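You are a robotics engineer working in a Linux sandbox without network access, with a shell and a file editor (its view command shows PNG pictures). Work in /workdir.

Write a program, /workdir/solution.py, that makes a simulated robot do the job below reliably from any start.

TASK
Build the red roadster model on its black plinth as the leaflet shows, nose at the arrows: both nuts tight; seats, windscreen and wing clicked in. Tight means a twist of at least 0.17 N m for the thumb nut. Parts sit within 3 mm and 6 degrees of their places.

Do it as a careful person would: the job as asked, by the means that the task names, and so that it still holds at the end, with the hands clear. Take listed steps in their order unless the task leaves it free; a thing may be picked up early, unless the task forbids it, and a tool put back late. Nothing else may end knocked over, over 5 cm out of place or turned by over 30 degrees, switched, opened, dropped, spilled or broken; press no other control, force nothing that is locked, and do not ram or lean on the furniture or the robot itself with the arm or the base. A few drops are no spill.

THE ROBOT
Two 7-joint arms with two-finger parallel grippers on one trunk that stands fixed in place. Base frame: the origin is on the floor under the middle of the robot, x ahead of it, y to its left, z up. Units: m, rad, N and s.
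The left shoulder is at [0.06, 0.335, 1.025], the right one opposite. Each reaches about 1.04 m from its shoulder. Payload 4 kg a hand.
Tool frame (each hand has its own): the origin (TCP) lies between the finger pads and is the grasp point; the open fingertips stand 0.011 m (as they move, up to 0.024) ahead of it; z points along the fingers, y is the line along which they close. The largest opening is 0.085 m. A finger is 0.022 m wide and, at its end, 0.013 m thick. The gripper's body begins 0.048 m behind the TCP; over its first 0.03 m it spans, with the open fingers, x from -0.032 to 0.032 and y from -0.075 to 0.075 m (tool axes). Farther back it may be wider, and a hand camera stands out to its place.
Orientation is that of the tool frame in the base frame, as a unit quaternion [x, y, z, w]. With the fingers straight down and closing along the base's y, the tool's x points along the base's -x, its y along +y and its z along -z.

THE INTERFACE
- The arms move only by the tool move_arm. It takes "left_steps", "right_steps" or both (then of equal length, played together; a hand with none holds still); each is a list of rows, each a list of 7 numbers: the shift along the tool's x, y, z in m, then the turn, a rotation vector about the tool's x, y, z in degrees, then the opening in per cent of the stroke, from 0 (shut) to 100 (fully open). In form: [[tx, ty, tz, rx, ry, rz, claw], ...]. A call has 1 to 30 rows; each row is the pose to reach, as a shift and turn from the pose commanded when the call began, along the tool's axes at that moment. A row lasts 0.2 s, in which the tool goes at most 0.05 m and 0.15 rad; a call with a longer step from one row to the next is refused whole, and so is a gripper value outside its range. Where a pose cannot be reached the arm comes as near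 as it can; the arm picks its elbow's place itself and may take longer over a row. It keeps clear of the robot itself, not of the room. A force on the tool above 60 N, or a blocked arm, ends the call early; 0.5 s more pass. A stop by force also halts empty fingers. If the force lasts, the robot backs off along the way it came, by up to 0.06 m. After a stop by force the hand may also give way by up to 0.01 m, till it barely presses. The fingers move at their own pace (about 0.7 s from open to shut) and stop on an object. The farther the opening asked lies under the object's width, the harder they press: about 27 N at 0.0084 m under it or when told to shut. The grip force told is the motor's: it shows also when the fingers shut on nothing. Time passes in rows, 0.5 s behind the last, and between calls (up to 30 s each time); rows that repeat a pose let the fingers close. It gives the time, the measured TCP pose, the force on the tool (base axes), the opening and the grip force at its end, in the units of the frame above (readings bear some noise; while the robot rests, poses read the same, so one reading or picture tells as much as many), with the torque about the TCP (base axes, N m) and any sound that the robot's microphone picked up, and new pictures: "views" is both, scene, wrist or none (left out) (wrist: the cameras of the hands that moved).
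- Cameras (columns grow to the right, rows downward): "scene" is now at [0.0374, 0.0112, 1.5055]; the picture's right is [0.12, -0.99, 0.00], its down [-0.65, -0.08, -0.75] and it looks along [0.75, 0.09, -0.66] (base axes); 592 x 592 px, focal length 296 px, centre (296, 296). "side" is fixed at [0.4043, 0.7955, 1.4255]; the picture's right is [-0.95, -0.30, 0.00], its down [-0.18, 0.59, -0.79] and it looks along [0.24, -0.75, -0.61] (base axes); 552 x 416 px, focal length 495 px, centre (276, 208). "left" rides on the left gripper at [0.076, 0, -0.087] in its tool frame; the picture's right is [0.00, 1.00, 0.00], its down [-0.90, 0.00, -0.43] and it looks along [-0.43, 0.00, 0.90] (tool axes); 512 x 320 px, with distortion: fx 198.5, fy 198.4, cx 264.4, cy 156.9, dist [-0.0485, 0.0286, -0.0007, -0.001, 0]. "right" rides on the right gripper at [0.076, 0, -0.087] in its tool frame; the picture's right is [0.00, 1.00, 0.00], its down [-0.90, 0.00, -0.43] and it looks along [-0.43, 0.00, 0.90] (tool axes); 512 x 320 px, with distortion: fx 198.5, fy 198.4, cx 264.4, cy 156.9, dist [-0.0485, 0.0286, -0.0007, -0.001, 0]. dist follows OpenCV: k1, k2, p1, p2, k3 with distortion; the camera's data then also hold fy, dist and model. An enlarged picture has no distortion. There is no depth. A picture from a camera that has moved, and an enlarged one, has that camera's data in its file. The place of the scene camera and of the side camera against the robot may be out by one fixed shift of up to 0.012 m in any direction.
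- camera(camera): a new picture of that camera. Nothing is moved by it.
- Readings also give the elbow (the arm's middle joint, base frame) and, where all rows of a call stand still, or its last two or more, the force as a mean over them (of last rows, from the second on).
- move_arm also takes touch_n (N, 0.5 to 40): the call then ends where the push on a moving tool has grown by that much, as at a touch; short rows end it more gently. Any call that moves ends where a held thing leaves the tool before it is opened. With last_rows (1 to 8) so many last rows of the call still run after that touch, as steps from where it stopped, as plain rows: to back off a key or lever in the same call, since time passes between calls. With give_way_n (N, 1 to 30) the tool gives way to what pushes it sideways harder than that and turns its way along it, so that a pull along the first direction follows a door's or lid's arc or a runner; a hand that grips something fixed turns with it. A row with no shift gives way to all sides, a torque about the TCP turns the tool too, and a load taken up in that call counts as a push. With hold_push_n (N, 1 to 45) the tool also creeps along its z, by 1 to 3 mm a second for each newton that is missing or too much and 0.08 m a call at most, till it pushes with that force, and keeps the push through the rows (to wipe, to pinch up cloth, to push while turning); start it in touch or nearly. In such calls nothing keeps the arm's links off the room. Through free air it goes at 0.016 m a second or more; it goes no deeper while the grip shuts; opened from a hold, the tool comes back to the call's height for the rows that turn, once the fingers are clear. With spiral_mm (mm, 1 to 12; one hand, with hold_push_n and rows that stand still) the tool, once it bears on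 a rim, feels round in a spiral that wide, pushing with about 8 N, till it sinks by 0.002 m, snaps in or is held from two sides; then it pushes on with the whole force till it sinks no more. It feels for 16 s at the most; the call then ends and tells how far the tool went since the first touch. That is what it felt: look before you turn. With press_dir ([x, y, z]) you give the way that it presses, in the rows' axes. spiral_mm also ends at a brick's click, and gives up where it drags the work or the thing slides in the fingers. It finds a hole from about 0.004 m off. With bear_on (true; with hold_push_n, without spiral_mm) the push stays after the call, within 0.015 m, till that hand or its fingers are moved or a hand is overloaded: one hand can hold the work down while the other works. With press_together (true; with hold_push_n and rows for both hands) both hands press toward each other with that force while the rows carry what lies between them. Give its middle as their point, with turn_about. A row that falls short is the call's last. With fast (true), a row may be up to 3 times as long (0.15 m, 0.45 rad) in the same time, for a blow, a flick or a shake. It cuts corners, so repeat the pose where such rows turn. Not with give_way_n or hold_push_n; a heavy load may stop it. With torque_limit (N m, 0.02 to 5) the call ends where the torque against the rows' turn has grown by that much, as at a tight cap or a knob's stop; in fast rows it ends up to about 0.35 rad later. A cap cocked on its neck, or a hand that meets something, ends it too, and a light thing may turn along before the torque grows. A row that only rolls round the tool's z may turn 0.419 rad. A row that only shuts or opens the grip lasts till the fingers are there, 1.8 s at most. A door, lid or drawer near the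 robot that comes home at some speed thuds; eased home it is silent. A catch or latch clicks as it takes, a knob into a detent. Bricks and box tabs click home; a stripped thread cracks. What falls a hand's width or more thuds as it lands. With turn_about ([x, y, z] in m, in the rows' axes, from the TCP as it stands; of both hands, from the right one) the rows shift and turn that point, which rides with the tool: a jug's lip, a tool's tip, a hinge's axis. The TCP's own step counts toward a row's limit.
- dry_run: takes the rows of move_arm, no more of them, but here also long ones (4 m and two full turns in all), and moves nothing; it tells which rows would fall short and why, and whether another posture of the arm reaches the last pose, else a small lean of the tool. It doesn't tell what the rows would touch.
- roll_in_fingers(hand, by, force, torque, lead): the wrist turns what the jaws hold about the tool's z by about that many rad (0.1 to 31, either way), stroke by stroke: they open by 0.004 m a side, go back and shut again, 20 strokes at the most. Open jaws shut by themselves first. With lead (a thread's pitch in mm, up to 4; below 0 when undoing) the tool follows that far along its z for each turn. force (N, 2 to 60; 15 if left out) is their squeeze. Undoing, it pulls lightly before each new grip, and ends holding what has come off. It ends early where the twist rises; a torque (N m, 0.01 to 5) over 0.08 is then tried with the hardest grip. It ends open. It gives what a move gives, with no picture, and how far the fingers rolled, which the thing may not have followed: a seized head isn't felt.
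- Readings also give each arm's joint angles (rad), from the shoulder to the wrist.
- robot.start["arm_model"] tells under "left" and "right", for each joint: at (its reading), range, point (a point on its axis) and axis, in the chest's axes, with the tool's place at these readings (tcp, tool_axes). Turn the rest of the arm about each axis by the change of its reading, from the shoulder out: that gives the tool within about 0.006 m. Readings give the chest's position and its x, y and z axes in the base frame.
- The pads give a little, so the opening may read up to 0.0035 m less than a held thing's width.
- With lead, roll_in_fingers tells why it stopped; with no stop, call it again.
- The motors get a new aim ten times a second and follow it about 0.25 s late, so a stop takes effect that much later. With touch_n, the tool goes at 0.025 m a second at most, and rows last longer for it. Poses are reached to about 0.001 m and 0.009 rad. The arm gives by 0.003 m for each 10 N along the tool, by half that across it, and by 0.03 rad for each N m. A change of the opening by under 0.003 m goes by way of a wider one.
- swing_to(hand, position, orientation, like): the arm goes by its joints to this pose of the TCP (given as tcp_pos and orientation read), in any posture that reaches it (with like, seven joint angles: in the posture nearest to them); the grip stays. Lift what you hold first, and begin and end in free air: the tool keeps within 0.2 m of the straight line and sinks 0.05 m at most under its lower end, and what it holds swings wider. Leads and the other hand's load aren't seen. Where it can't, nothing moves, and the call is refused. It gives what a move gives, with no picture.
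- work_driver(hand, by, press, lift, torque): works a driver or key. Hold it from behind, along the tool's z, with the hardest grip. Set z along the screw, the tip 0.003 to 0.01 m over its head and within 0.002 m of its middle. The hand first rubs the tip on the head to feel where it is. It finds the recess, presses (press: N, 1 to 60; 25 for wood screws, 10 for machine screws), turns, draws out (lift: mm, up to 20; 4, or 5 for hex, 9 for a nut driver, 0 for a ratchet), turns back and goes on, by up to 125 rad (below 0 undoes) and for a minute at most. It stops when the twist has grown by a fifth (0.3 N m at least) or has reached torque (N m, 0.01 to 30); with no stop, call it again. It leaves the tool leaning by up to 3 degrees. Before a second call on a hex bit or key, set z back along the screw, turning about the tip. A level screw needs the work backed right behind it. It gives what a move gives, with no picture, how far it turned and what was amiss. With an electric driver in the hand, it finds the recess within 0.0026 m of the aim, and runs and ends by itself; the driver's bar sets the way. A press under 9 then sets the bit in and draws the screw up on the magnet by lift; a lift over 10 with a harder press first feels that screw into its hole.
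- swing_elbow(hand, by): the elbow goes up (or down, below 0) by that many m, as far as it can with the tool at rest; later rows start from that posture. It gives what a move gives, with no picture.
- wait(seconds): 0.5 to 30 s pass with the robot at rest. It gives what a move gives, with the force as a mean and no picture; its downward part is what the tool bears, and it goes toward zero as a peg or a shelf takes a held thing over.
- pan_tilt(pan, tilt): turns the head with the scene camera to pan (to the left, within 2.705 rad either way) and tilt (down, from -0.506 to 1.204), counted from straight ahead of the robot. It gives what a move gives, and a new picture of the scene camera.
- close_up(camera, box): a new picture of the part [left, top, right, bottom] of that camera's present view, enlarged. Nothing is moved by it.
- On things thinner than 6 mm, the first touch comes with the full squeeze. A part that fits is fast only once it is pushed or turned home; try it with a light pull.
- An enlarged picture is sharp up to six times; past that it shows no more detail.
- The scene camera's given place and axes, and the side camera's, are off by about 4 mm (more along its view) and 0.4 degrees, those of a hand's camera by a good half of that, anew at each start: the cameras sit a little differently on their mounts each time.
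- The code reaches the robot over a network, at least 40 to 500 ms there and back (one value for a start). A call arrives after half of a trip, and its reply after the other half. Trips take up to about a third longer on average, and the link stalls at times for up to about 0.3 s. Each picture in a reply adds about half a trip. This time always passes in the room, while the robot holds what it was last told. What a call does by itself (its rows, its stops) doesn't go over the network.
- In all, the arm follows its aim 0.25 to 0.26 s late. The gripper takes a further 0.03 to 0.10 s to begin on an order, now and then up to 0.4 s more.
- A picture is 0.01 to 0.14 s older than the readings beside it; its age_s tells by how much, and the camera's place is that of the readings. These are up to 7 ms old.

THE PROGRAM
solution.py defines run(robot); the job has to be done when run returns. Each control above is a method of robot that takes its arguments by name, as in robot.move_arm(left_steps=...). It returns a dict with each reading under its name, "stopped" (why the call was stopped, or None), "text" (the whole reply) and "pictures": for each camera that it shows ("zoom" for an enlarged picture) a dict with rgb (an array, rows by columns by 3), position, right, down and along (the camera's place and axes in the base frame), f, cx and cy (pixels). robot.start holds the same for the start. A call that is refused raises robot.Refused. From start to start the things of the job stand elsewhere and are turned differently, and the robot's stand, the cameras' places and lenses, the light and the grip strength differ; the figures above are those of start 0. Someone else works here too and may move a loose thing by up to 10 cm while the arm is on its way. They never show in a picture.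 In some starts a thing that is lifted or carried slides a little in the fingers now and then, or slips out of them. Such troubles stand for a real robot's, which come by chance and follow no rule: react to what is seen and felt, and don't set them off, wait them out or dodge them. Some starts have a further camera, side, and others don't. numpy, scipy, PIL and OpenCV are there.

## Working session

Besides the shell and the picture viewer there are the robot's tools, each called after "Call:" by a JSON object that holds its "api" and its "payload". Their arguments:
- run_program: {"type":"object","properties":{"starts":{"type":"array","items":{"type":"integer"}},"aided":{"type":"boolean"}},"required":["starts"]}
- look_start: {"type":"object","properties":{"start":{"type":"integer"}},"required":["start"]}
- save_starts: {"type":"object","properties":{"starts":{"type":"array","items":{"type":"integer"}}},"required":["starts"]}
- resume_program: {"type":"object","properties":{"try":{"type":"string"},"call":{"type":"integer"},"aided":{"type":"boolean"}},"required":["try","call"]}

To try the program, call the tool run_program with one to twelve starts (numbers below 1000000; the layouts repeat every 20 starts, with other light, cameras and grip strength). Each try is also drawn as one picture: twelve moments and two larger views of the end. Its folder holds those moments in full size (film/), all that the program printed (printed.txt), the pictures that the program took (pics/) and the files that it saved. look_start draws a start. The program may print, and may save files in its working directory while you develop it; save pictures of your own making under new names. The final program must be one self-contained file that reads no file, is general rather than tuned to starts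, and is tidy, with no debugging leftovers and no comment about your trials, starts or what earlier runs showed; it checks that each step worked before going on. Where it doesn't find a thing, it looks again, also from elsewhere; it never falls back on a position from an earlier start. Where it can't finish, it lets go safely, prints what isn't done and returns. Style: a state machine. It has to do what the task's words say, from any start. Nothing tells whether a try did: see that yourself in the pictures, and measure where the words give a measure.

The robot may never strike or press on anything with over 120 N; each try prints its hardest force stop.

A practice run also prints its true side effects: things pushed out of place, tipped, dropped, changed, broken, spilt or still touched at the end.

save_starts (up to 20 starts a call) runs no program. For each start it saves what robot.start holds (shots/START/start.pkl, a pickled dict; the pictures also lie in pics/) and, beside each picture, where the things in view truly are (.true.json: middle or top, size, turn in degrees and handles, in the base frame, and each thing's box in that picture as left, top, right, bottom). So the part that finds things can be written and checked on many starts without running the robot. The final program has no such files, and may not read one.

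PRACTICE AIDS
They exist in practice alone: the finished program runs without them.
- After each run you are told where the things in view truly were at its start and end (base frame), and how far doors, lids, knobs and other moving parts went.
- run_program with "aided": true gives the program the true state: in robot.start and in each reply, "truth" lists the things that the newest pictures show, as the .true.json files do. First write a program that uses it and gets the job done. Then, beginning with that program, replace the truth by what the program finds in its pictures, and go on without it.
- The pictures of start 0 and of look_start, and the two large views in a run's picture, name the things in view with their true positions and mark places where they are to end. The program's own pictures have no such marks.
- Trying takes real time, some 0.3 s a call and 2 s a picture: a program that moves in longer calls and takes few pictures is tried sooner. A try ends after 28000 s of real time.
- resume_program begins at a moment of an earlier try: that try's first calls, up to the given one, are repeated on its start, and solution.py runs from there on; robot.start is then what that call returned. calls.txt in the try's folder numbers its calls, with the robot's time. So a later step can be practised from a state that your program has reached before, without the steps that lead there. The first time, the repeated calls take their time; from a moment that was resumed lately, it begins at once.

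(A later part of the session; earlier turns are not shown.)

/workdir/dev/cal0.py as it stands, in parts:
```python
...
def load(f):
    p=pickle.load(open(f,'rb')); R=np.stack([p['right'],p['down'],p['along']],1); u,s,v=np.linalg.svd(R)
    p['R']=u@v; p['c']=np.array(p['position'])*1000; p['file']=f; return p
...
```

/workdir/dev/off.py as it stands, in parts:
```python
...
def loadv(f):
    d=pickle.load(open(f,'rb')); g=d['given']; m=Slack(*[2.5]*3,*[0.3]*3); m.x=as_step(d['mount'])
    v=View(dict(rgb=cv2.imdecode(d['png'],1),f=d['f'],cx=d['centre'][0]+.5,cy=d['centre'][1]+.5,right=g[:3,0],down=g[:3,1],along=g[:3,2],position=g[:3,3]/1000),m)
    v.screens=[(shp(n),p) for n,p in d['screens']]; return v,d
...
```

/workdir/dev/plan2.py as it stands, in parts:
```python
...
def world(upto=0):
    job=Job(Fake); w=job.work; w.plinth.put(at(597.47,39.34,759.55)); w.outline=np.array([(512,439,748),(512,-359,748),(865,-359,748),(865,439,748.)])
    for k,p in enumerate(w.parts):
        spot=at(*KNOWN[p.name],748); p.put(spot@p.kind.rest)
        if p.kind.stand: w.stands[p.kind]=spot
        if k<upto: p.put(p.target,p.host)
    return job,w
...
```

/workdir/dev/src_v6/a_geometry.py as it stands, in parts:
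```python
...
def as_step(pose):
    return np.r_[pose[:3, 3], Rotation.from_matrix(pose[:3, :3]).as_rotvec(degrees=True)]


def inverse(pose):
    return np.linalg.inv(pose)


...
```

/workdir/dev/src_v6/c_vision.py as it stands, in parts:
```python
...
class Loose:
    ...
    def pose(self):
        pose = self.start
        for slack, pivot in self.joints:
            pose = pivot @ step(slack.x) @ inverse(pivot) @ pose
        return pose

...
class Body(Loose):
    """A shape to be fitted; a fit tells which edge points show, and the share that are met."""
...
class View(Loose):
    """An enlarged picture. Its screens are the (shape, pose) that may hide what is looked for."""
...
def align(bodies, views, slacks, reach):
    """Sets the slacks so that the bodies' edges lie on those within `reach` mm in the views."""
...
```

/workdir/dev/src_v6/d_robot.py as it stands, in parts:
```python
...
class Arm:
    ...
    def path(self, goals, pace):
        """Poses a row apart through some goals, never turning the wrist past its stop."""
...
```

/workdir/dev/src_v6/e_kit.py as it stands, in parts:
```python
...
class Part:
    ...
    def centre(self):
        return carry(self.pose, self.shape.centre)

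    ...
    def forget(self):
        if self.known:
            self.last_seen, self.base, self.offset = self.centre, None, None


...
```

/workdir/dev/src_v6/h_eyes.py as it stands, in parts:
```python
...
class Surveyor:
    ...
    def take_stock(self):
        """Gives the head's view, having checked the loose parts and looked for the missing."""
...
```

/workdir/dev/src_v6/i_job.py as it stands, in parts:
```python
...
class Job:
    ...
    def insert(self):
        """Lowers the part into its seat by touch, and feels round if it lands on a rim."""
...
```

Call:
{"api": "run_program", "payload": {"starts": [127,128,132,133,134,135,136,137,138,139,140,141]}}

```text
start 127: the program ran to its end; ended at 2361 s after 625 calls; force stops 0; side effects: none; picture: runs/020_start127/film.png
truly, at the start (base frame, m): model floor pan middle [0.743, 0.04, 0.764], turned -90.0 degrees; model wheel set middle [0.606, 0.394, 0.77], turned -90.0 degrees; model wheel set middle [0.766, 0.394, 0.77], turned -90.0 degrees; model centre console middle [0.629, -0.21, 0.761], turned -90.0 degrees; model dashboard middle [0.733, -0.176, 0.769], turned -90.0 degrees; model bonnet middle [0.563, 0.29, 0.763], turned -90.0 degrees; model rear deck middle [0.656, 0.29, 0.763], turned -90.0 degrees; left model flank middle [0.836, 0.208, 0.773], turned -90.0 degrees; right model flank middle [0.838, -0.128, 0.773], turned -90.0 degrees; model roll hoop middle [0.746, 0.29, 0.768], turned -90.0 degrees; model seat middle [0.559, -0.185, 0.774], turned -90.0 degrees; model seat middle [0.559, -0.253, 0.774], turned -90.0 degrees; thumb nut middle [0.556, -0.32, 0.753], turned -90.0 degrees; thumb nut middle [0.618, -0.32, 0.753], turned -90.0 degrees; model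 windscreen middle [0.733, -0.246, 0.766], turned -90.0 degrees; model rear wing middle [0.733, -0.315, 0.765], turned -90.0 degrees
truly, at the end (base frame, m): model floor pan middle [0.596, 0.039, 0.782], turned -90.0 degrees; model wheel set middle [0.596, 0.13, 0.782], turned -90.0 degrees; model wheel set middle [0.597, -0.049, 0.782], turned -90.0 degrees; model centre console middle [0.596, 0.031, 0.783], turned -90.0 degrees; model dashboard middle [0.596, 0.062, 0.791], turned -89.0 degrees; model bonnet middle [0.596, 0.128, 0.806], turned -90.0 degrees; model rear deck middle [0.597, -0.054, 0.806], turned -90.0 degrees; left model flank middle [0.55, 0.038, 0.795], turned -90.0 degrees; right model flank middle [0.643, 0.039, 0.795], turned -90.0 degrees; model roll hoop middle [0.596, -0.009, 0.821], turned -89.0 degrees; model seat middle [0.572, 0.019, 0.797], turned -90.0 degrees; model seat middle [0.62, 0.019, 0.797], turned -90.0 degrees; thumb nut middle [0.596, -0.028, 0.826], turned -94.0 degrees; thumb nut middle [0.596, 0.106, 0.826], turned -77.0 degrees; model windscreen middle [0.596, 0.058, 0.822], turned -89.0 degrees; model rear wing middle [0.597, -0.088, 0.822], turned -90.0 degrees
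The roadster is built.
 ["front nut/pick: the fingers don't hold it"] 5290s real

start 128: the program ran to its end; ended at 2168 s after 621 calls; force stops 0; side effects: none; picture: runs/020_start128/film.png
truly, at the start (base frame, m): model floor pan middle [0.743, 0.04, 0.764], turned -90.0 degrees; model wheel set middle [0.606, 0.394, 0.77], turned -90.0 degrees; model wheel set middle [0.766, 0.394, 0.77], turned -90.0 degrees; model centre console middle [0.629, -0.21, 0.761], turned -90.0 degrees; model dashboard middle [0.733, -0.176, 0.769], turned -90.0 degrees; model bonnet middle [0.563, 0.29, 0.763], turned -90.0 degrees; model rear deck middle [0.656, 0.29, 0.763], turned -90.0 degrees; left model flank middle [0.836, 0.208, 0.773], turned -90.0 degrees; right model flank middle [0.838, -0.128, 0.773], turned -90.0 degrees; model roll hoop middle [0.746, 0.29, 0.768], turned -90.0 degrees; model seat middle [0.559, -0.185, 0.774], turned -90.0 degrees; model seat middle [0.559, -0.253, 0.774], turned -90.0 degrees; thumb nut middle [0.556, -0.32, 0.753], turned -90.0 degrees; thumb nut middle [0.618, -0.32, 0.753], turned -90.0 degrees; model windscreen middle [0.733, -0.246, 0.766], turned -90.0 degrees; model rear wing middle [0.733, -0.315, 0.765], turned -90.0 degrees
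truly, at the end (base frame, m): model floor pan middle [0.597, 0.04, 0.782], turned -90.0 degrees; model wheel set middle [0.596, 0.132, 0.782], turned -90.0 degrees; model wheel set middle [0.596, -0.048, 0.782], turned -90.0 degrees; model centre console middle [0.597, 0.032, 0.783], turned -90.0 degrees; model dashboard middle [0.596, 0.063, 0.791], turned -90.0 degrees; model bonnet middle [0.596, 0.13, 0.806], turned -90.0 degrees; model rear deck middle [0.597, -0.053, 0.806], turned -89.0 degrees; left model flank middle [0.549, 0.039, 0.795], turned -90.0 degrees; right model flank middle [0.644, 0.04, 0.795], turned -90.0 degrees; model roll hoop middle [0.596, -0.007, 0.821], turned -89.0 degrees; model seat middle [0.621, 0.02, 0.797], turned -89.0 degrees; model seat middle [0.573, 0.02, 0.797], turned -90.0 degrees; thumb nut middle [0.597, -0.027, 0.826], turned -75.0 degrees; thumb nut middle [0.596, 0.107, 0.826], turned -62.0 degrees; model windscreen middle [0.596, 0.059, 0.822], turned -89.0 degrees; model rear wing middle [0.597, -0.087, 0.822], turned -89.0 degrees
The roadster is built.
 ['floor pan/bring: stopped in row 16 (left hand): the held thing left the tool;', 'left flank/insert: it lands on something above its seat'] 5093s real

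start 132: the program ran to its end; ended at 2354 s after 661 calls; force stops 0; side effects: none; picture: runs/020_start132/film.png
truly, at the start (base frame, m): model floor pan middle [0.743, 0.04, 0.764], turned -90.0 degrees; model wheel set middle [0.606, 0.394, 0.77], turned -90.0 degrees; model wheel set middle [0.766, 0.394, 0.77], turned -90.0 degrees; model centre console middle [0.629, -0.21, 0.761], turned -90.0 degrees; model dashboard middle [0.733, -0.176, 0.769], turned -90.0 degrees; model bonnet middle [0.563, 0.29, 0.763], turned -90.0 degrees; model rear deck middle [0.656, 0.29, 0.763], turned -90.0 degrees; left model flank middle [0.836, 0.208, 0.773], turned -90.0 degrees; right model flank middle [0.838, -0.128, 0.773], turned -90.0 degrees; model roll hoop middle [0.746, 0.29, 0.768], turned -90.0 degrees; model seat middle [0.559, -0.185, 0.774], turned -90.0 degrees; model seat middle [0.559, -0.253, 0.774], turned -90.0 degrees; thumb nut middle [0.556, -0.32, 0.753], turned -90.0 degrees; thumb nut middle [0.618, -0.32, 0.753], turned -90.0 degrees; model windscreen middle [0.733, -0.246, 0.766], turned -90.0 degrees; model rear wing middle [0.733, -0.315, 0.765], turned -90.0 degrees
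truly, at the end (base frame, m): model floor pan middle [0.597, 0.04, 0.782], turned -90.0 degrees; model wheel set middle [0.598, 0.132, 0.782], turned -90.0 degrees; model wheel set middle [0.597, -0.048, 0.782], turned -90.0 degrees; model centre console middle [0.597, 0.032, 0.783], turned -91.0 degrees; model dashboard middle [0.597, 0.063, 0.791], turned -90.0 degrees; model bonnet middle [0.598, 0.13, 0.806], turned -90.0 degrees; model rear deck middle [0.596, -0.054, 0.806], turned -90.0 degrees; left model flank middle [0.551, 0.04, 0.795], turned -90.0 degrees; right model flank middle [0.644, 0.039, 0.795], turned -90.0 degrees; model roll hoop middle [0.597, -0.008, 0.821], turned -90.0 degrees; model seat middle [0.621, 0.02, 0.797], turned -90.0 degrees; model seat middle [0.573, 0.021, 0.797], turned -91.0 degrees; thumb nut middle [0.597, -0.027, 0.826], turned -78.0 degrees; thumb nut middle [0.597, 0.107, 0.826], turned -91.0 degrees; model windscreen middle [0.597, 0.06, 0.822], turned -91.0 degrees; model rear wing middle [0.596, -0.088, 0.822], turned -90.0 degrees
The roadster is built.
 ['front wheel set/bring: it has left the fingers', "rear deck/approach: it isn't where it was"] 5293s real

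start 133: the program ran to its end; ended at 1503 s after 596 calls; force stops 0; side effects: none; picture: runs/020_start133/film.png
truly, at the start (base frame, m): model floor pan middle [0.743, 0.04, 0.764], turned -90.0 degrees; model wheel set middle [0.606, 0.394, 0.77], turned -90.0 degrees; model wheel set middle [0.766, 0.394, 0.77], turned -90.0 degrees; model centre console middle [0.629, -0.21, 0.761], turned -90.0 degrees; model dashboard middle [0.733, -0.176, 0.769], turned -90.0 degrees; model bonnet middle [0.563, 0.29, 0.763], turned -90.0 degrees; model rear deck middle [0.656, 0.29, 0.763], turned -90.0 degrees; left model flank middle [0.836, 0.208, 0.773], turned -90.0 degrees; right model flank middle [0.838, -0.128, 0.773], turned -90.0 degrees; model roll hoop middle [0.746, 0.29, 0.768], turned -90.0 degrees; model seat middle [0.559, -0.185, 0.774], turned -90.0 degrees; model seat middle [0.559, -0.253, 0.774], turned -90.0 degrees; thumb nut middle [0.556, -0.32, 0.753], turned -90.0 degrees; thumb nut middle [0.618, -0.32, 0.753], turned -90.0 degrees; model windscreen middle [0.733, -0.246, 0.766], turned -90.0 degrees; model rear wing middle [0.733, -0.315, 0.765], turned -90.0 degrees
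truly, at the end (base frame, m): model floor pan middle [0.599, 0.04, 0.782], turned -90.0 degrees; model wheel set middle [0.599, -0.048, 0.782], turned -90.0 degrees; model wheel set middle [0.599, 0.132, 0.782], turned -90.0 degrees; model centre console middle [0.599, 0.033, 0.783], turned -90.0 degrees; model dashboard middle [0.599, 0.063, 0.791], turned -90.0 degrees; model bonnet middle [0.599, 0.13, 0.806], turned -90.0 degrees; model rear deck middle [0.599, -0.052, 0.806], turned -90.0 degrees; left model flank middle [0.552, 0.04, 0.795], turned -90.0 degrees; right model flank middle [0.646, 0.041, 0.795], turned -90.0 degrees; model roll hoop middle [0.599, -0.007, 0.821], turned -90.0 degrees; model seat middle [0.575, 0.021, 0.797], turned -90.0 degrees; model seat middle [0.623, 0.021, 0.797], turned -90.0 degrees; thumb nut middle [0.598, -0.027, 0.826], turned -92.0 degrees; thumb nut middle [0.598, 0.107, 0.826], turned -76.0 degrees; model windscreen middle [0.599, 0.06, 0.822], turned -90.0 degrees; model rear wing middle [0.599, -0.086, 0.822], turned -90.0 degrees
The roadster is built.
 [] 3853s real

start 134: the program did not end by itself; ended at 98 s after 57 calls; force stops 0; side effects: none; picture: runs/020_start134/film.png
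truly, at the start (base frame, m): model floor pan middle [0.743, 0.04, 0.764], turned -90.0 degrees; model wheel set middle [0.606, 0.394, 0.77], turned -90.0 degrees; model wheel set middle [0.766, 0.394, 0.77], turned -90.0 degrees; model centre console middle [0.629, -0.21, 0.761], turned -90.0 degrees; model dashboard middle [0.733, -0.176, 0.769], turned -90.0 degrees; model bonnet middle [0.563, 0.29, 0.763], turned -90.0 degrees; model rear deck middle [0.656, 0.29, 0.763], turned -90.0 degrees; left model flank middle [0.836, 0.208, 0.773], turned -90.0 degrees; right model flank middle [0.838, -0.128, 0.773], turned -90.0 degrees; model roll hoop middle [0.746, 0.29, 0.768], turned -90.0 degrees; model seat middle [0.559, -0.185, 0.774], turned -90.0 degrees; model seat middle [0.559, -0.253, 0.774], turned -90.0 degrees; thumb nut middle [0.556, -0.32, 0.753], turned -90.0 degrees; thumb nut middle [0.618, -0.32, 0.753], turned -90.0 degrees; model windscreen middle [0.733, -0.246, 0.766], turned -90.0 degrees; model rear wing middle [0.733, -0.315, 0.765], turned -90.0 degrees
truly, at the end (base frame, m): model floor pan middle [0.743, 0.04, 0.764], turned -90.0 degrees; model wheel set middle [0.606, 0.394, 0.77], turned -90.0 degrees; model wheel set middle [0.766, 0.394, 0.77], turned -90.0 degrees; model centre console middle [0.629, -0.21, 0.761], turned -90.0 degrees; model dashboard middle [0.733, -0.176, 0.769], turned -90.0 degrees; model bonnet middle [0.563, 0.29, 0.763], turned -90.0 degrees; model rear deck middle [0.656, 0.29, 0.763], turned -90.0 degrees; left model flank middle [0.836, 0.208, 0.773], turned -90.0 degrees; right model flank middle [0.838, -0.128, 0.773], turned -90.0 degrees; model roll hoop middle [0.746, 0.29, 0.768],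 turned -90.0 degrees; model seat middle [0.559, -0.185, 0.774], turned -90.0 degrees; model seat middle [0.559, -0.253, 0.774], turned -90.0 degrees; thumb nut middle [0.556, -0.32, 0.753], turned -90.0 degrees; thumb nut middle [0.618, -0.32, 0.753], turned -90.0 degrees; model windscreen middle [0.733, -0.246, 0.766], turned -90.0 degrees; model rear wing middle [0.733, -0.315, 0.765], turned -90.0 degrees

start 135: the program did not end by itself; ended at 84 s after 65 calls; force stops 0; side effects: none; picture: runs/020_start135/film.png
truly, at the start (base frame, m): model floor pan middle [0.743, 0.04, 0.764], turned -90.0 degrees; model wheel set middle [0.606, 0.394, 0.77], turned -90.0 degrees; model wheel set middle [0.766, 0.394, 0.77], turned -90.0 degrees; model centre console middle [0.629, -0.21, 0.761], turned -90.0 degrees; model dashboard middle [0.733, -0.176, 0.769], turned -90.0 degrees; model bonnet middle [0.563, 0.29, 0.763], turned -90.0 degrees; model rear deck middle [0.656, 0.29, 0.763], turned -90.0 degrees; left model flank middle [0.836, 0.208, 0.773], turned -90.0 degrees; right model flank middle [0.838, -0.128, 0.773], turned -90.0 degrees; model roll hoop middle [0.746, 0.29, 0.768], turned -90.0 degrees; model seat middle [0.559, -0.185, 0.774], turned -90.0 degrees; model seat middle [0.559, -0.253, 0.774], turned -90.0 degrees; thumb nut middle [0.556, -0.32, 0.753], turned -90.0 degrees; thumb nut middle [0.618, -0.32, 0.753], turned -90.0 degrees; model windscreen middle [0.733, -0.246, 0.766], turned -90.0 degrees; model rear wing middle [0.733, -0.315, 0.765], turned -90.0 degrees
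truly, at the end (base frame, m): model floor pan middle [0.743, 0.04, 0.764], turned -90.0 degrees; model wheel set middle [0.606, 0.394, 0.77], turned -90.0 degrees; model wheel set middle [0.766, 0.394, 0.77], turned -90.0 degrees; model centre console middle [0.629, -0.21, 0.761], turned -90.0 degrees; model dashboard middle [0.733, -0.176, 0.769], turned -90.0 degrees; model bonnet middle [0.563, 0.29, 0.763], turned -90.0 degrees; model rear deck middle [0.656, 0.29, 0.763], turned -90.0 degrees; left model flank middle [0.836, 0.208, 0.773], turned -90.0 degrees; right model flank middle [0.838, -0.128, 0.773], turned -90.0 degrees; model roll hoop middle [0.746, 0.29, 0.768], turned -90.0 degrees; model seat middle [0.559, -0.185, 0.774], turned -90.0 degrees; model seat middle [0.559, -0.253, 0.774], turned -90.0 degrees; thumb nut middle [0.556, -0.32, 0.753], turned -90.0 degrees; thumb nut middle [0.618, -0.32, 0.753], turned -90.0 degrees; model windscreen middle [0.733, -0.246, 0.766], turned -90.0 degrees; model rear wing middle [0.733, -0.315, 0.765], turned -90.0 degrees

start 136: the program did not end by itself; ended at 81 s after 63 calls; force stops 0; side effects: none; picture: runs/020_start136/film.png
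truly, at the start (base frame, m): model floor pan middle [0.743, 0.04, 0.764], turned -90.0 degrees; model wheel set middle [0.606, 0.394, 0.77], turned -90.0 degrees; model wheel set middle [0.766, 0.394, 0.77], turned -90.0 degrees; model centre console middle [0.629, -0.21, 0.761], turned -90.0 degrees; model dashboard middle [0.733, -0.176, 0.769], turned -90.0 degrees; model bonnet middle [0.563, 0.29, 0.763], turned -90.0 degrees; model rear deck middle [0.656, 0.29, 0.763], turned -90.0 degrees; left model flank middle [0.836, 0.208, 0.773], turned -90.0 degrees; right model flank middle [0.838, -0.128, 0.773], turned -90.0 degrees; model roll hoop middle [0.746, 0.29, 0.768], turned -90.0 degrees; model seat middle [0.559, -0.185, 0.774], turned -90.0 degrees; model seat middle [0.559, -0.253, 0.774], turned -90.0 degrees; thumb nut middle [0.556, -0.32, 0.753], turned -90.0 degrees; thumb nut middle [0.618, -0.32, 0.753], turned -90.0 degrees; model windscreen middle [0.733, -0.246, 0.766], turned -90.0 degrees; model rear wing middle [0.733, -0.315, 0.765], turned -90.0 degrees
truly, at the end (base frame, m): model floor pan middle [0.743, 0.04, 0.764], turned -90.0 degrees; model wheel set middle [0.606, 0.394, 0.77], turned -90.0 degrees; model wheel set middle [0.766, 0.394, 0.77], turned -90.0 degrees; model centre console middle [0.629, -0.21, 0.761], turned -90.0 degrees; model dashboard middle [0.733, -0.176, 0.769], turned -90.0 degrees; model bonnet middle [0.563, 0.29, 0.763], turned -90.0 degrees; model rear deck middle [0.656, 0.29, 0.763], turned -90.0 degrees; left model flank middle [0.836, 0.208, 0.773], turned -90.0 degrees; right model flank middle [0.838, -0.128, 0.773], turned -90.0 degrees; model roll hoop middle [0.746, 0.29, 0.768],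 turned -90.0 degrees; model seat middle [0.559, -0.185, 0.774], turned -90.0 degrees; model seat middle [0.559, -0.253, 0.774], turned -90.0 degrees; thumb nut middle [0.556, -0.32, 0.753], turned -90.0 degrees; thumb nut middle [0.618, -0.32, 0.753], turned -90.0 degrees; model windscreen middle [0.733, -0.246, 0.766], turned -90.0 degrees; model rear wing middle [0.733, -0.315, 0.765], turned -90.0 degrees

start 137: the program ran to its end; ended at 1574 s after 633 calls; force stops 0; side effects: none; picture: runs/020_start137/film.png
truly, at the start (base frame, m): model floor pan middle [0.743, 0.04, 0.764], turned -90.0 degrees; model wheel set middle [0.606, 0.394, 0.77], turned -90.0 degrees; model wheel set middle [0.766, 0.394, 0.77], turned -90.0 degrees; model centre console middle [0.629, -0.21, 0.761], turned -90.0 degrees; model dashboard middle [0.733, -0.176, 0.769], turned -90.0 degrees; model bonnet middle [0.563, 0.29, 0.763], turned -90.0 degrees; model rear deck middle [0.656, 0.29, 0.763], turned -90.0 degrees; left model flank middle [0.836, 0.208, 0.773], turned -90.0 degrees; right model flank middle [0.838, -0.128, 0.773], turned -90.0 degrees; model roll hoop middle [0.746, 0.29, 0.768], turned -90.0 degrees; model seat middle [0.559, -0.185, 0.774], turned -90.0 degrees; model seat middle [0.559, -0.253, 0.774], turned -90.0 degrees; thumb nut middle [0.556, -0.32, 0.753], turned -90.0 degrees; thumb nut middle [0.618, -0.32, 0.753], turned -90.0 degrees; model windscreen middle [0.733, -0.246, 0.766], turned -90.0 degrees; model rear wing middle [0.733, -0.315, 0.765], turned -90.0 degrees
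truly, at the end (base frame, m): model floor pan middle [0.596, 0.04, 0.782], turned -90.0 degrees; model wheel set middle [0.597, 0.132, 0.782], turned -90.0 degrees; model wheel set middle [0.597, -0.048, 0.782], turned -90.0 degrees; model centre console middle [0.596, 0.032, 0.783], turned -90.0 degrees; model dashboard middle [0.596, 0.063, 0.791], turned -90.0 degrees; model bonnet middle [0.597, 0.129, 0.806], turned -90.0 degrees; model rear deck middle [0.596, -0.053, 0.806], turned -90.0 degrees; left model flank middle [0.55, 0.039, 0.795], turned -90.0 degrees; right model flank middle [0.644, 0.04, 0.795], turned -90.0 degrees; model roll hoop middle [0.597, -0.006, 0.821], turned -90.0 degrees; model seat middle [0.572, 0.02, 0.797], turned -90.0 degrees; model seat middle [0.62, 0.02, 0.797], turned -90.0 degrees; thumb nut middle [0.597, -0.028, 0.826], turned -72.0 degrees; thumb nut middle [0.596, 0.106, 0.826], turned -72.0 degrees; model windscreen middle [0.596, 0.059, 0.822], turned -89.0 degrees; model rear wing middle [0.596, -0.087, 0.822], turned -90.0 degrees
The roadster is built.
 [] 4105s real

start 138: the program ran to its end; ended at 2440 s after 601 calls; force stops 0; side effects: none; picture: runs/020_start138/film.png
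truly, at the start (base frame, m): model floor pan middle [0.743, 0.04, 0.764], turned -90.0 degrees; model wheel set middle [0.606, 0.394, 0.77], turned -90.0 degrees; model wheel set middle [0.766, 0.394, 0.77], turned -90.0 degrees; model centre console middle [0.629, -0.21, 0.761], turned -90.0 degrees; model dashboard middle [0.733, -0.176, 0.769], turned -90.0 degrees; model bonnet middle [0.563, 0.29, 0.763], turned -90.0 degrees; model rear deck middle [0.656, 0.29, 0.763], turned -90.0 degrees; left model flank middle [0.836, 0.208, 0.773], turned -90.0 degrees; right model flank middle [0.838, -0.128, 0.773], turned -90.0 degrees; model roll hoop middle [0.746, 0.29, 0.768], turned -90.0 degrees; model seat middle [0.559, -0.185, 0.774], turned -90.0 degrees; model seat middle [0.559, -0.253, 0.774], turned -90.0 degrees; thumb nut middle [0.556, -0.32, 0.753], turned -90.0 degrees; thumb nut middle [0.618, -0.32, 0.753], turned -90.0 degrees; model windscreen middle [0.733, -0.246, 0.766], turned -90.0 degrees; model rear wing middle [0.733, -0.315, 0.765], turned -90.0 degrees
truly, at the end (base frame, m): model floor pan middle [0.598, 0.04, 0.782], turned -90.0 degrees; model wheel set middle [0.597, 0.131, 0.782], turned -90.0 degrees; model wheel set middle [0.598, -0.048, 0.782], turned -90.0 degrees; model centre console middle [0.598, 0.032, 0.783], turned -89.0 degrees; model dashboard middle [0.598, 0.063, 0.791], turned -90.0 degrees; model bonnet middle [0.598, 0.129, 0.806], turned -90.0 degrees; model rear deck middle [0.598, -0.054, 0.806], turned -90.0 degrees; left model flank middle [0.551, 0.039, 0.795], turned -90.0 degrees; right model flank middle [0.645, 0.039, 0.795], turned -90.0 degrees; model roll hoop middle [0.598, -0.008, 0.821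], turned -89.0 degrees; model seat middle [0.574, 0.02, 0.797], turned -90.0 degrees; model seat middle [0.622, 0.02, 0.797], turned -90.0 degrees; thumb nut middle [0.598, -0.028, 0.826], turned -80.0 degrees; thumb nut middle [0.597, 0.106, 0.826], turned -92.0 degrees; model windscreen middle [0.598, 0.059, 0.822], turned -90.0 degrees; model rear wing middle [0.598, -0.088, 0.822], turned -90.0 degrees
The roadster is built.
 [] 5268s real

start 139: the program ran to its end; ended at 2291 s after 604 calls; force stops 0; side effects: none; picture: runs/020_start139/film.png
truly, at the start (base frame, m): model floor pan middle [0.743, 0.04, 0.764], turned -90.0 degrees; model wheel set middle [0.606, 0.394, 0.77], turned -90.0 degrees; model wheel set middle [0.766, 0.394, 0.77], turned -90.0 degrees; model centre console middle [0.629, -0.21, 0.761], turned -90.0 degrees; model dashboard middle [0.733, -0.176, 0.769], turned -90.0 degrees; model bonnet middle [0.563, 0.29, 0.763], turned -90.0 degrees; model rear deck middle [0.656, 0.29, 0.763], turned -90.0 degrees; left model flank middle [0.836, 0.208, 0.773], turned -90.0 degrees; right model flank middle [0.838, -0.128, 0.773], turned -90.0 degrees; model roll hoop middle [0.746, 0.29, 0.768], turned -90.0 degrees; model seat middle [0.559, -0.185, 0.774], turned -90.0 degrees; model seat middle [0.559, -0.253, 0.774], turned -90.0 degrees; thumb nut middle [0.556, -0.32, 0.753], turned -90.0 degrees; thumb nut middle [0.618, -0.32, 0.753], turned -90.0 degrees; model windscreen middle [0.733, -0.246, 0.766], turned -90.0 degrees; model rear wing middle [0.733, -0.315, 0.765], turned -90.0 degrees
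truly, at the end (base frame, m): model floor pan middle [0.598, 0.041, 0.782], turned -90.0 degrees; model wheel set middle [0.598, -0.047, 0.782], turned -90.0 degrees; model wheel set middle [0.597, 0.133, 0.782], turned -90.0 degrees; model centre console middle [0.598, 0.034, 0.783], turned -89.0 degrees; model dashboard middle [0.598, 0.065, 0.791], turned -89.0 degrees; model bonnet middle [0.597, 0.131, 0.806], turned -90.0 degrees; model rear deck middle [0.599, -0.052, 0.806], turned -90.0 degrees; left model flank middle [0.551, 0.041, 0.795], turned -90.0 degrees; right model flank middle [0.645, 0.042, 0.795], turned -89.0 degrees; model roll hoop middle [0.598, -0.007, 0.821], turned -89.0 degrees; model seat middle [0.622, 0.022, 0.797], turned -89.0 degrees; model seat middle [0.574, 0.022, 0.797], turned -90.0 degrees; thumb nut middle [0.598, -0.026, 0.826], turned -76.0 degrees; thumb nut middle [0.598, 0.108, 0.826], turned -75.0 degrees; model windscreen middle [0.598, 0.061, 0.822], turned -89.0 degrees; model rear wing middle [0.599, -0.086, 0.822], turned -89.0 degrees
The roadster is built.
 [] 5175s real

start 140: the program ran to its end; ended at 2320 s after 635 calls; force stops 0; side effects: none; picture: runs/020_start140/film.png
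truly, at the start (base frame, m): model floor pan middle [0.743, 0.04, 0.764], turned -90.0 degrees; model wheel set middle [0.606, 0.394, 0.77], turned -90.0 degrees; model wheel set middle [0.766, 0.394, 0.77], turned -90.0 degrees; model centre console middle [0.629, -0.21, 0.761], turned -90.0 degrees; model dashboard middle [0.733, -0.176, 0.769], turned -90.0 degrees; model bonnet middle [0.563, 0.29, 0.763], turned -90.0 degrees; model rear deck middle [0.656, 0.29, 0.763], turned -90.0 degrees; left model flank middle [0.836, 0.208, 0.773], turned -90.0 degrees; right model flank middle [0.838, -0.128, 0.773], turned -90.0 degrees; model roll hoop middle [0.746, 0.29, 0.768], turned -90.0 degrees; model seat middle [0.559, -0.185, 0.774], turned -90.0 degrees; model seat middle [0.559, -0.253, 0.774], turned -90.0 degrees; thumb nut middle [0.556, -0.32, 0.753], turned -90.0 degrees; thumb nut middle [0.618, -0.32, 0.753], turned -90.0 degrees; model windscreen middle [0.733, -0.246, 0.766], turned -90.0 degrees; model rear wing middle [0.733, -0.315, 0.765], turned -90.0 degrees
truly, at the end (base frame, m): model floor pan middle [0.597, 0.04, 0.782], turned -90.0 degrees; model wheel set middle [0.598, 0.132, 0.782], turned -90.0 degrees; model wheel set middle [0.596, -0.048, 0.782], turned -90.0 degrees; model centre console middle [0.597, 0.032, 0.783], turned -90.0 degrees; model dashboard middle [0.598, 0.063, 0.791], turned -91.0 degrees; model bonnet middle [0.598, 0.13, 0.806], turned -91.0 degrees; model rear deck middle [0.596, -0.053, 0.806], turned -90.0 degrees; left model flank middle [0.55, 0.041, 0.795], turned -90.0 degrees; right model flank middle [0.644, 0.039, 0.795], turned -91.0 degrees; model roll hoop middle [0.597, -0.008, 0.821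], turned -90.0 degrees; model seat middle [0.573, 0.021, 0.797], turned -91.0 degrees; model seat middle [0.621, 0.02, 0.797], turned -90.0 degrees; thumb nut middle [0.597, 0.107, 0.826], turned -71.0 degrees; thumb nut middle [0.597, -0.027, 0.826], turned -74.0 degrees; model windscreen middle [0.598, 0.06, 0.822], turned -90.0 degrees; model rear wing middle [0.596, -0.087, 0.822], turned -90.0 degrees
The roadster is built.
 ["front wheel set/approach: it isn't where it was"] 5248s real

start 141: the program ran to its end; ended at 1618 s after 651 calls; force stops 0; side effects: none; picture: runs/020_start141/film.png
truly, at the start (base frame, m): model floor pan middle [0.743, 0.04, 0.764], turned -90.0 degrees; model wheel set middle [0.606, 0.394, 0.77], turned -90.0 degrees; model wheel set middle [0.766, 0.394, 0.77], turned -90.0 degrees; model centre console middle [0.629, -0.21, 0.761], turned -90.0 degrees; model dashboard middle [0.733, -0.176, 0.769], turned -90.0 degrees; model bonnet middle [0.563, 0.29, 0.763], turned -90.0 degrees; model rear deck middle [0.656, 0.29, 0.763], turned -90.0 degrees; left model flank middle [0.836, 0.208, 0.773], turned -90.0 degrees; right model flank middle [0.838, -0.128, 0.773], turned -90.0 degrees; model roll hoop middle [0.746, 0.29, 0.768], turned -90.0 degrees; model seat middle [0.559, -0.185, 0.774], turned -90.0 degrees; model seat middle [0.559, -0.253, 0.774], turned -90.0 degrees; thumb nut middle [0.556, -0.32, 0.753], turned -90.0 degrees; thumb nut middle [0.618, -0.32, 0.753], turned -90.0 degrees; model windscreen middle [0.733, -0.246, 0.766], turned -90.0 degrees; model rear wing middle [0.733, -0.315, 0.765], turned -90.0 degrees
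truly, at the end (base frame, m): model floor pan middle [0.597, 0.039, 0.782], turned -90.0 degrees; model wheel set middle [0.598, 0.13, 0.782], turned -90.0 degrees; model wheel set middle [0.597, -0.049, 0.782], turned -91.0 degrees; model centre console middle [0.597, 0.031, 0.783], turned -91.0 degrees; model dashboard middle [0.597, 0.062, 0.791], turned -91.0 degrees; model bonnet middle [0.598, 0.129, 0.806], turned -90.0 degrees; model rear deck middle [0.597, -0.054, 0.806], turned -90.0 degrees; left model flank middle [0.55, 0.039, 0.795], turned -90.0 degrees; right model flank middle [0.644, 0.038, 0.795], turned -90.0 degrees; model roll hoop middle [0.597, -0.008, 0.821], turned -90.0 degrees; model seat middle [0.621, 0.019, 0.797], turned -90.0 degrees; model seat middle [0.573, 0.019, 0.797], turned -91.0 degrees; thumb nut middle [0.597, -0.028, 0.826], turned -95.0 degrees; thumb nut middle [0.597, 0.106, 0.826], turned -77.0 degrees; model windscreen middle [0.597, 0.058, 0.822], turned -90.0 degrees; model rear wing middle [0.597, -0.088, 0.822], turned -90.0 degrees
The roadster is built.
 ["roll hoop/release: it hasn't gone into its seat", "roll hoop/release: it hasn't gone into its seat"] 4314s real
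```

```bash
cd /workdir; for s in 134 135 136; do echo == $s; ls runs/020_start$s | head -20; tail -n 5 runs/020_start$s/log.txt | cut -c1-220; cat runs/020_start$s/printed.txt | tail -5; tail -n 4 runs/020_start$s/calls.txt | cut -c1-200; done; dmesg 2>/dev/null | tail; cat /sys/fs/cgroup/memory.events /sys/fs/cgroup/memory.max /sys/fs/cgroup/memory.peak 2>/dev/null; free -m
```

```text
== 134
calls.txt
f001_plinth_survey_0.jpg
f001_plinth_survey_0.pkl
f002_plinth_survey_0.jpg
f002_plinth_survey_0.pkl
film
film.png
log.txt
pics
printed.txt
solution.py
   .#32 r  [565.8  34.3 894.3] F [ 0.3  0.  -1.4] M [0.03, 0.03, 0.01] open 85.1  J[7, 42, -32, 89, 4, 31, 39]
   .#37 r  [567.4 -35.  920.7] F [-0.6 -0.2 -0.4] M [-0.01, -0.02, 0.01] open 85.1  J[35, 40, 6, 72, 0, 63, -42]
   .#42 r  [609.8  86.4 916.9] F [ 0.8 -0.3 -0.4] M [-0.02, -0.01, 0.0] open 85.1  J[32, 58, 8, 39, -25, 82, -94]
   .#45 r  [ 459.4 -465.  1024.6] F [ 0.2 -0.4  0. ] M [0.02, 0.0, 0.02] open 85.1  J[-28, 17, -12, 90, 4, 73, 95]
  f002_plinth_survey plinth 0.87/956 moved [-2.93  4.07  4.47 -0.    0.    0.24]
54 96.1 s close_up
55 96.7 s close_up
56 97.2 s close_up
57 97.7 s close_up
== 135
calls.txt
f001_plinth_survey_0.jpg
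f001_plinth_survey_0.pkl
f002_plinth_survey_0.jpg
f002_plinth_survey_0.pkl
film
film.png
log.txt
pics
printed.txt
solution.py
   .#32 r  [565.6  34.8 893.8] F [-0.2  0.1 -0.3] M [-0.04, 0.01, 0.02] open 85.0  J[2, 45, -42, 89, 19, 32, 28]
   .#37 r  [566.6 -33.9 918.4] F [-0.5 -1.3  0.4] M [0.02, 0.0, 0.01] open 85.0  J[28, 41, -8, 72, 10, 64, -50]
   .#42 r  [610.   85.3 917.1] F [-0.2  0.1  0.1] M [-0.05, 0.03, 0.0] open 85.0  J[28, 58, -4, 39, -15, 80, -98]
   .#47 r  [ 456.6 -464.6 1024.1] F [-0.1 -0.2 -1. ] M [-0.02, 0.03, 0.02] open 85.0  J[-40, 19, -29, 90, 10, 73, 89]
  f002_plinth_survey plinth 0.86/956 moved [ 0.51 -1.68  8.19  0.   -0.   -0.03]
62 83.2 s close_up
63 83.4 s close_up
64 83.7 s close_up
65 84.0 s close_up
== 136
calls.txt
f001_plinth_survey_0.jpg
f001_plinth_survey_0.pkl
f002_plinth_survey_0.jpg
f002_plinth_survey_0.pkl
film
film.png
log.txt
pics
printed.txt
solution.py
   .#32 r  [566.8  35.  892.9] F [-0.5  0.3  0.1] M [0.01, -0.01, -0.01] open 85.0  J[7, 43, -32, 89, 4, 31, 40]
   .#37 r  [565.8 -32.5 917.5] F [1.7 1.1 0.3] M [-0.05, 0.0, 0.04] open 85.0  J[36, 40, 6, 72, 0, 63, -42]
   .#42 r  [608.3  86.9 917.5] F [-0.9 -1.2  1.2] M [0.01, -0.01, 0.02] open 85.0  J[32, 57, 9, 40, -25, 81, -94]
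   .#45 r  [ 457.7 -464.4 1024.3] F [0.1 0.  0.4] M [-0.02, 0.03, -0.04] open 85.0  J[-28, 17, -12, 91, 4, 72, 95]
  f002_plinth_survey plinth 0.85/956 moved [ 0.86 -0.09  1.64  0.    0.   -0.  ]
60 79.8 s close_up
61 80.0 s close_up
62 80.2 s close_up
63 80.4 s close_up
               total        used        free      shared  buff/cache   available
Mem:            3987         443        2938          13         875        3544
Swap:              0           0           0
```

```bash
cd /workdir; sed -n 44,72p runs/020_start133/calls.txt; cat runs/020_start133/pics/055_zoom.json; python3 - <<'E'
import json,glob
for k in range(46,70):
    for f in glob.glob('/workdir/runs/020_start133/pics/%03d_zoom.json'%k):
        d=json.load(open(f)); print(k,{a:d[a] for a in ('f','cx','cy') if a in d})
E
grep -n "stock\|survey" runs/020_start133/log.txt | head
```

```text
44 66.7 s close_up
45 68.6 s close_up
46 68.7 s close_up
47 68.8 s close_up
48 69.0 s close_up
49 69.1 s close_up
50 69.2 s close_up
51 73.6 s close_up
52 73.8 s close_up
53 73.9 s close_up
54 74.0 s close_up
55 108.3 s move_arm
56 108.4 s close_up
57 108.5 s close_up
58 108.6 s close_up
59 108.8 s close_up
60 114.0 s move_arm
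61 117.4 s move_arm
62 118.9 s move_arm
63 121.3 s move_arm
64 125.0 s move_arm
65 131.2 s move_arm
66 131.2 s close_up
67 131.4 s close_up
68 131.5 s close_up
69 131.6 s close_up
70 132.2 s close_up
71 132.3 s close_up
72 132.4 s close_up
{"position": [0.0346, -0.0001, 1.4995], "right": [-0.0011, -1.0, 0.0], "down": [-0.7072, 0.0008, -0.707], "along": [0.707, -0.0008, -0.7072], "f": 813.2, "cx": 902.9, "cy": -218.3, "age_s": 0.131}48 {'f': 291.4, 'cx': 144.2, 'cy': 234.9}
49 {'f': 290.7, 'cx': 144.5, 'cy': 78.2}
52 {'f': 1470.4, 'cx': 648.8, 'cy': 119.6}
53 {'f': 1470.4, 'cx': 95.7, 'cy': 119.6}
54 {'f': 808.7, 'cx': 899.5, 'cy': 338.8}
55 {'f': 813.2, 'cx': 902.9, 'cy': -218.3}
56 {'f': 808.7, 'cx': 347.0, 'cy': 338.8}
57 {'f': 813.2, 'cx': 347.3, 'cy': -218.3}
58 {'f': 808.7, 'cx': -208.8, 'cy': 338.8}
59 {'f': 813.2, 'cx': -211.7, 'cy': -218.3}
60 {'f': 1360.5, 'cx': 1184.0, 'cy': 182.6}
62 {'f': 1360.5, 'cx': 630.7, 'cy': 182.6}
63 {'f': 1360.5, 'cx': 74.7, 'cy': 182.6}
64 {'f': 1360.5, 'cx': -481.3, 'cy': 182.6}
67 {'f': 377.6, 'cx': 506.0, 'cy': 304.1}
68 {'f': 377.0, 'cx': 505.6, 'cy': 24.7}
69 {'f': 377.0, 'cx': 34.4, 'cy': 303.9}
1: > survey #0 0s 1s real
5:  f001_plinth_survey plinth 0.90/578 moved [ 3.74 -2.95 -0.46 -0.    0.    0.08]
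15:  f002_plinth_survey plinth 0.86/956 moved [-6.63  2.98  3.44 -0.    0.   -0.23]
16:  stock: missing [] changed []
```

```bash
cd /workdir; cat > dev/stock.py <<'E'
"""replays the head's stock-taking on the tiles of a run; prints time and memory"""
import sys,time,json,resource,tracemalloc; sys.path.insert(0,'/workdir/dev')
rss=lambda: resource.getrusage(resource.RUSAGE_SELF).ru_maxrss>>10
from plan2 import *
import off
from PIL import Image
cv2.setNumThreads(1)
print('imports',rss())
def tiles(run,first=45,last=75,f=(1200,1420)):
    out=[]
    for j in sorted(glob.glob(run+'/pics/0*_zoom.json')):
        k=int(j.split('/')[-1][:3]); d=json.load(open(j))
        if first<=k<=last and d['position'][2]>1.4 and f[0]<d['f']<f[1]:
            d['rgb']=np.array(Image.open(j[:-4]+'png').convert('RGB')); out.append(d)
    return out
run='/workdir/runs/'+sys.argv[1]
job,w=world(0); print('world',rss())
d=pickle.load(open(glob.glob(run+'/f002*_0.pkl')[0],'rb'))
T=tiles(run); print(len(T))
cam=w.head.camera
for p in w.parts: p.forget()
w.stands.clear(); w.park=lambda arm: None
v,_=loadv(glob.glob(run+'/f002*_0.pkl')[0]); cam.mount.x=as_step(inverse(v.start)@w.plinth.pose@inverse(d['pose'])@v.pose)
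v.joints[0][0].x=cam.mount.x
for reach in (4,2): align([Body(w.plinth.shape,w.plinth.pose)],[v],[v.joints[0][0]],reach)
cam.mount.x=v.joints[0][0].x
cam.look=lambda pts,detail: View(stitch(T),cam.mount)
tracemalloc.start()
for name in ('stitch','colours','find_upright'):
    def wrap(fn,name=name):
        def g(*a):
            tracemalloc.reset_peak(); t0=time.time(); r=fn(*a); print(name,'now %d peak %d MB'%tuple(x>>20 for x in tracemalloc.get_traced_memory()),'%.1fs'%(time.time()-t0),'rss',rss()); return r
        return g
    setattr(off,name,wrap(getattr(off,name)))
stitch=off.stitch
view=job.eyes.take_stock(); print(view.rgb.shape,'rss',rss())
for p in w.parts: print(p.name,p.known and p.centre.round(1),end='; ')
E
python3 dev/stock.py 020_start133
```

```text
imports 134
world 134
4
stitch now 15 peak 85 MB 1.3s rss 227
colours now 47 peak 285 MB 1.2s rss 426
find_upright now 88 peak 380 MB 112.9s rss 551
find_upright now 81 peak 81 MB 0.0s rss 551
(592, 2258, 3) rss 551
floor pan [743.2  39.6 763.5]; front wheel set [766.2 392.8 769.9]; rear wheel set [606.  392.5 769.9]; dashboard [ 733.7 -176.3  769.5]; centre console [ 629.4 -210.2  760.6]; left seat [ 559.6 -184.8  773.6]; right seat [ 559.7 -252.7  773.6]; bonnet [563.1 288.8 762.8]; rear deck [656.1 288.9 762.9]; front nut [ 618.2 -320.1  753.2]; rear nut [ 556.2 -319.9  753.2]; left flank [836.5 207.4 774.6]; right flank [ 838.7 -128.4  774.6]; windscreen [ 733.8 -246.1  766. ]; wing [ 733.5 -315.2  764.9]; roll hoop [746.5 289.1 767.8]; 
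```

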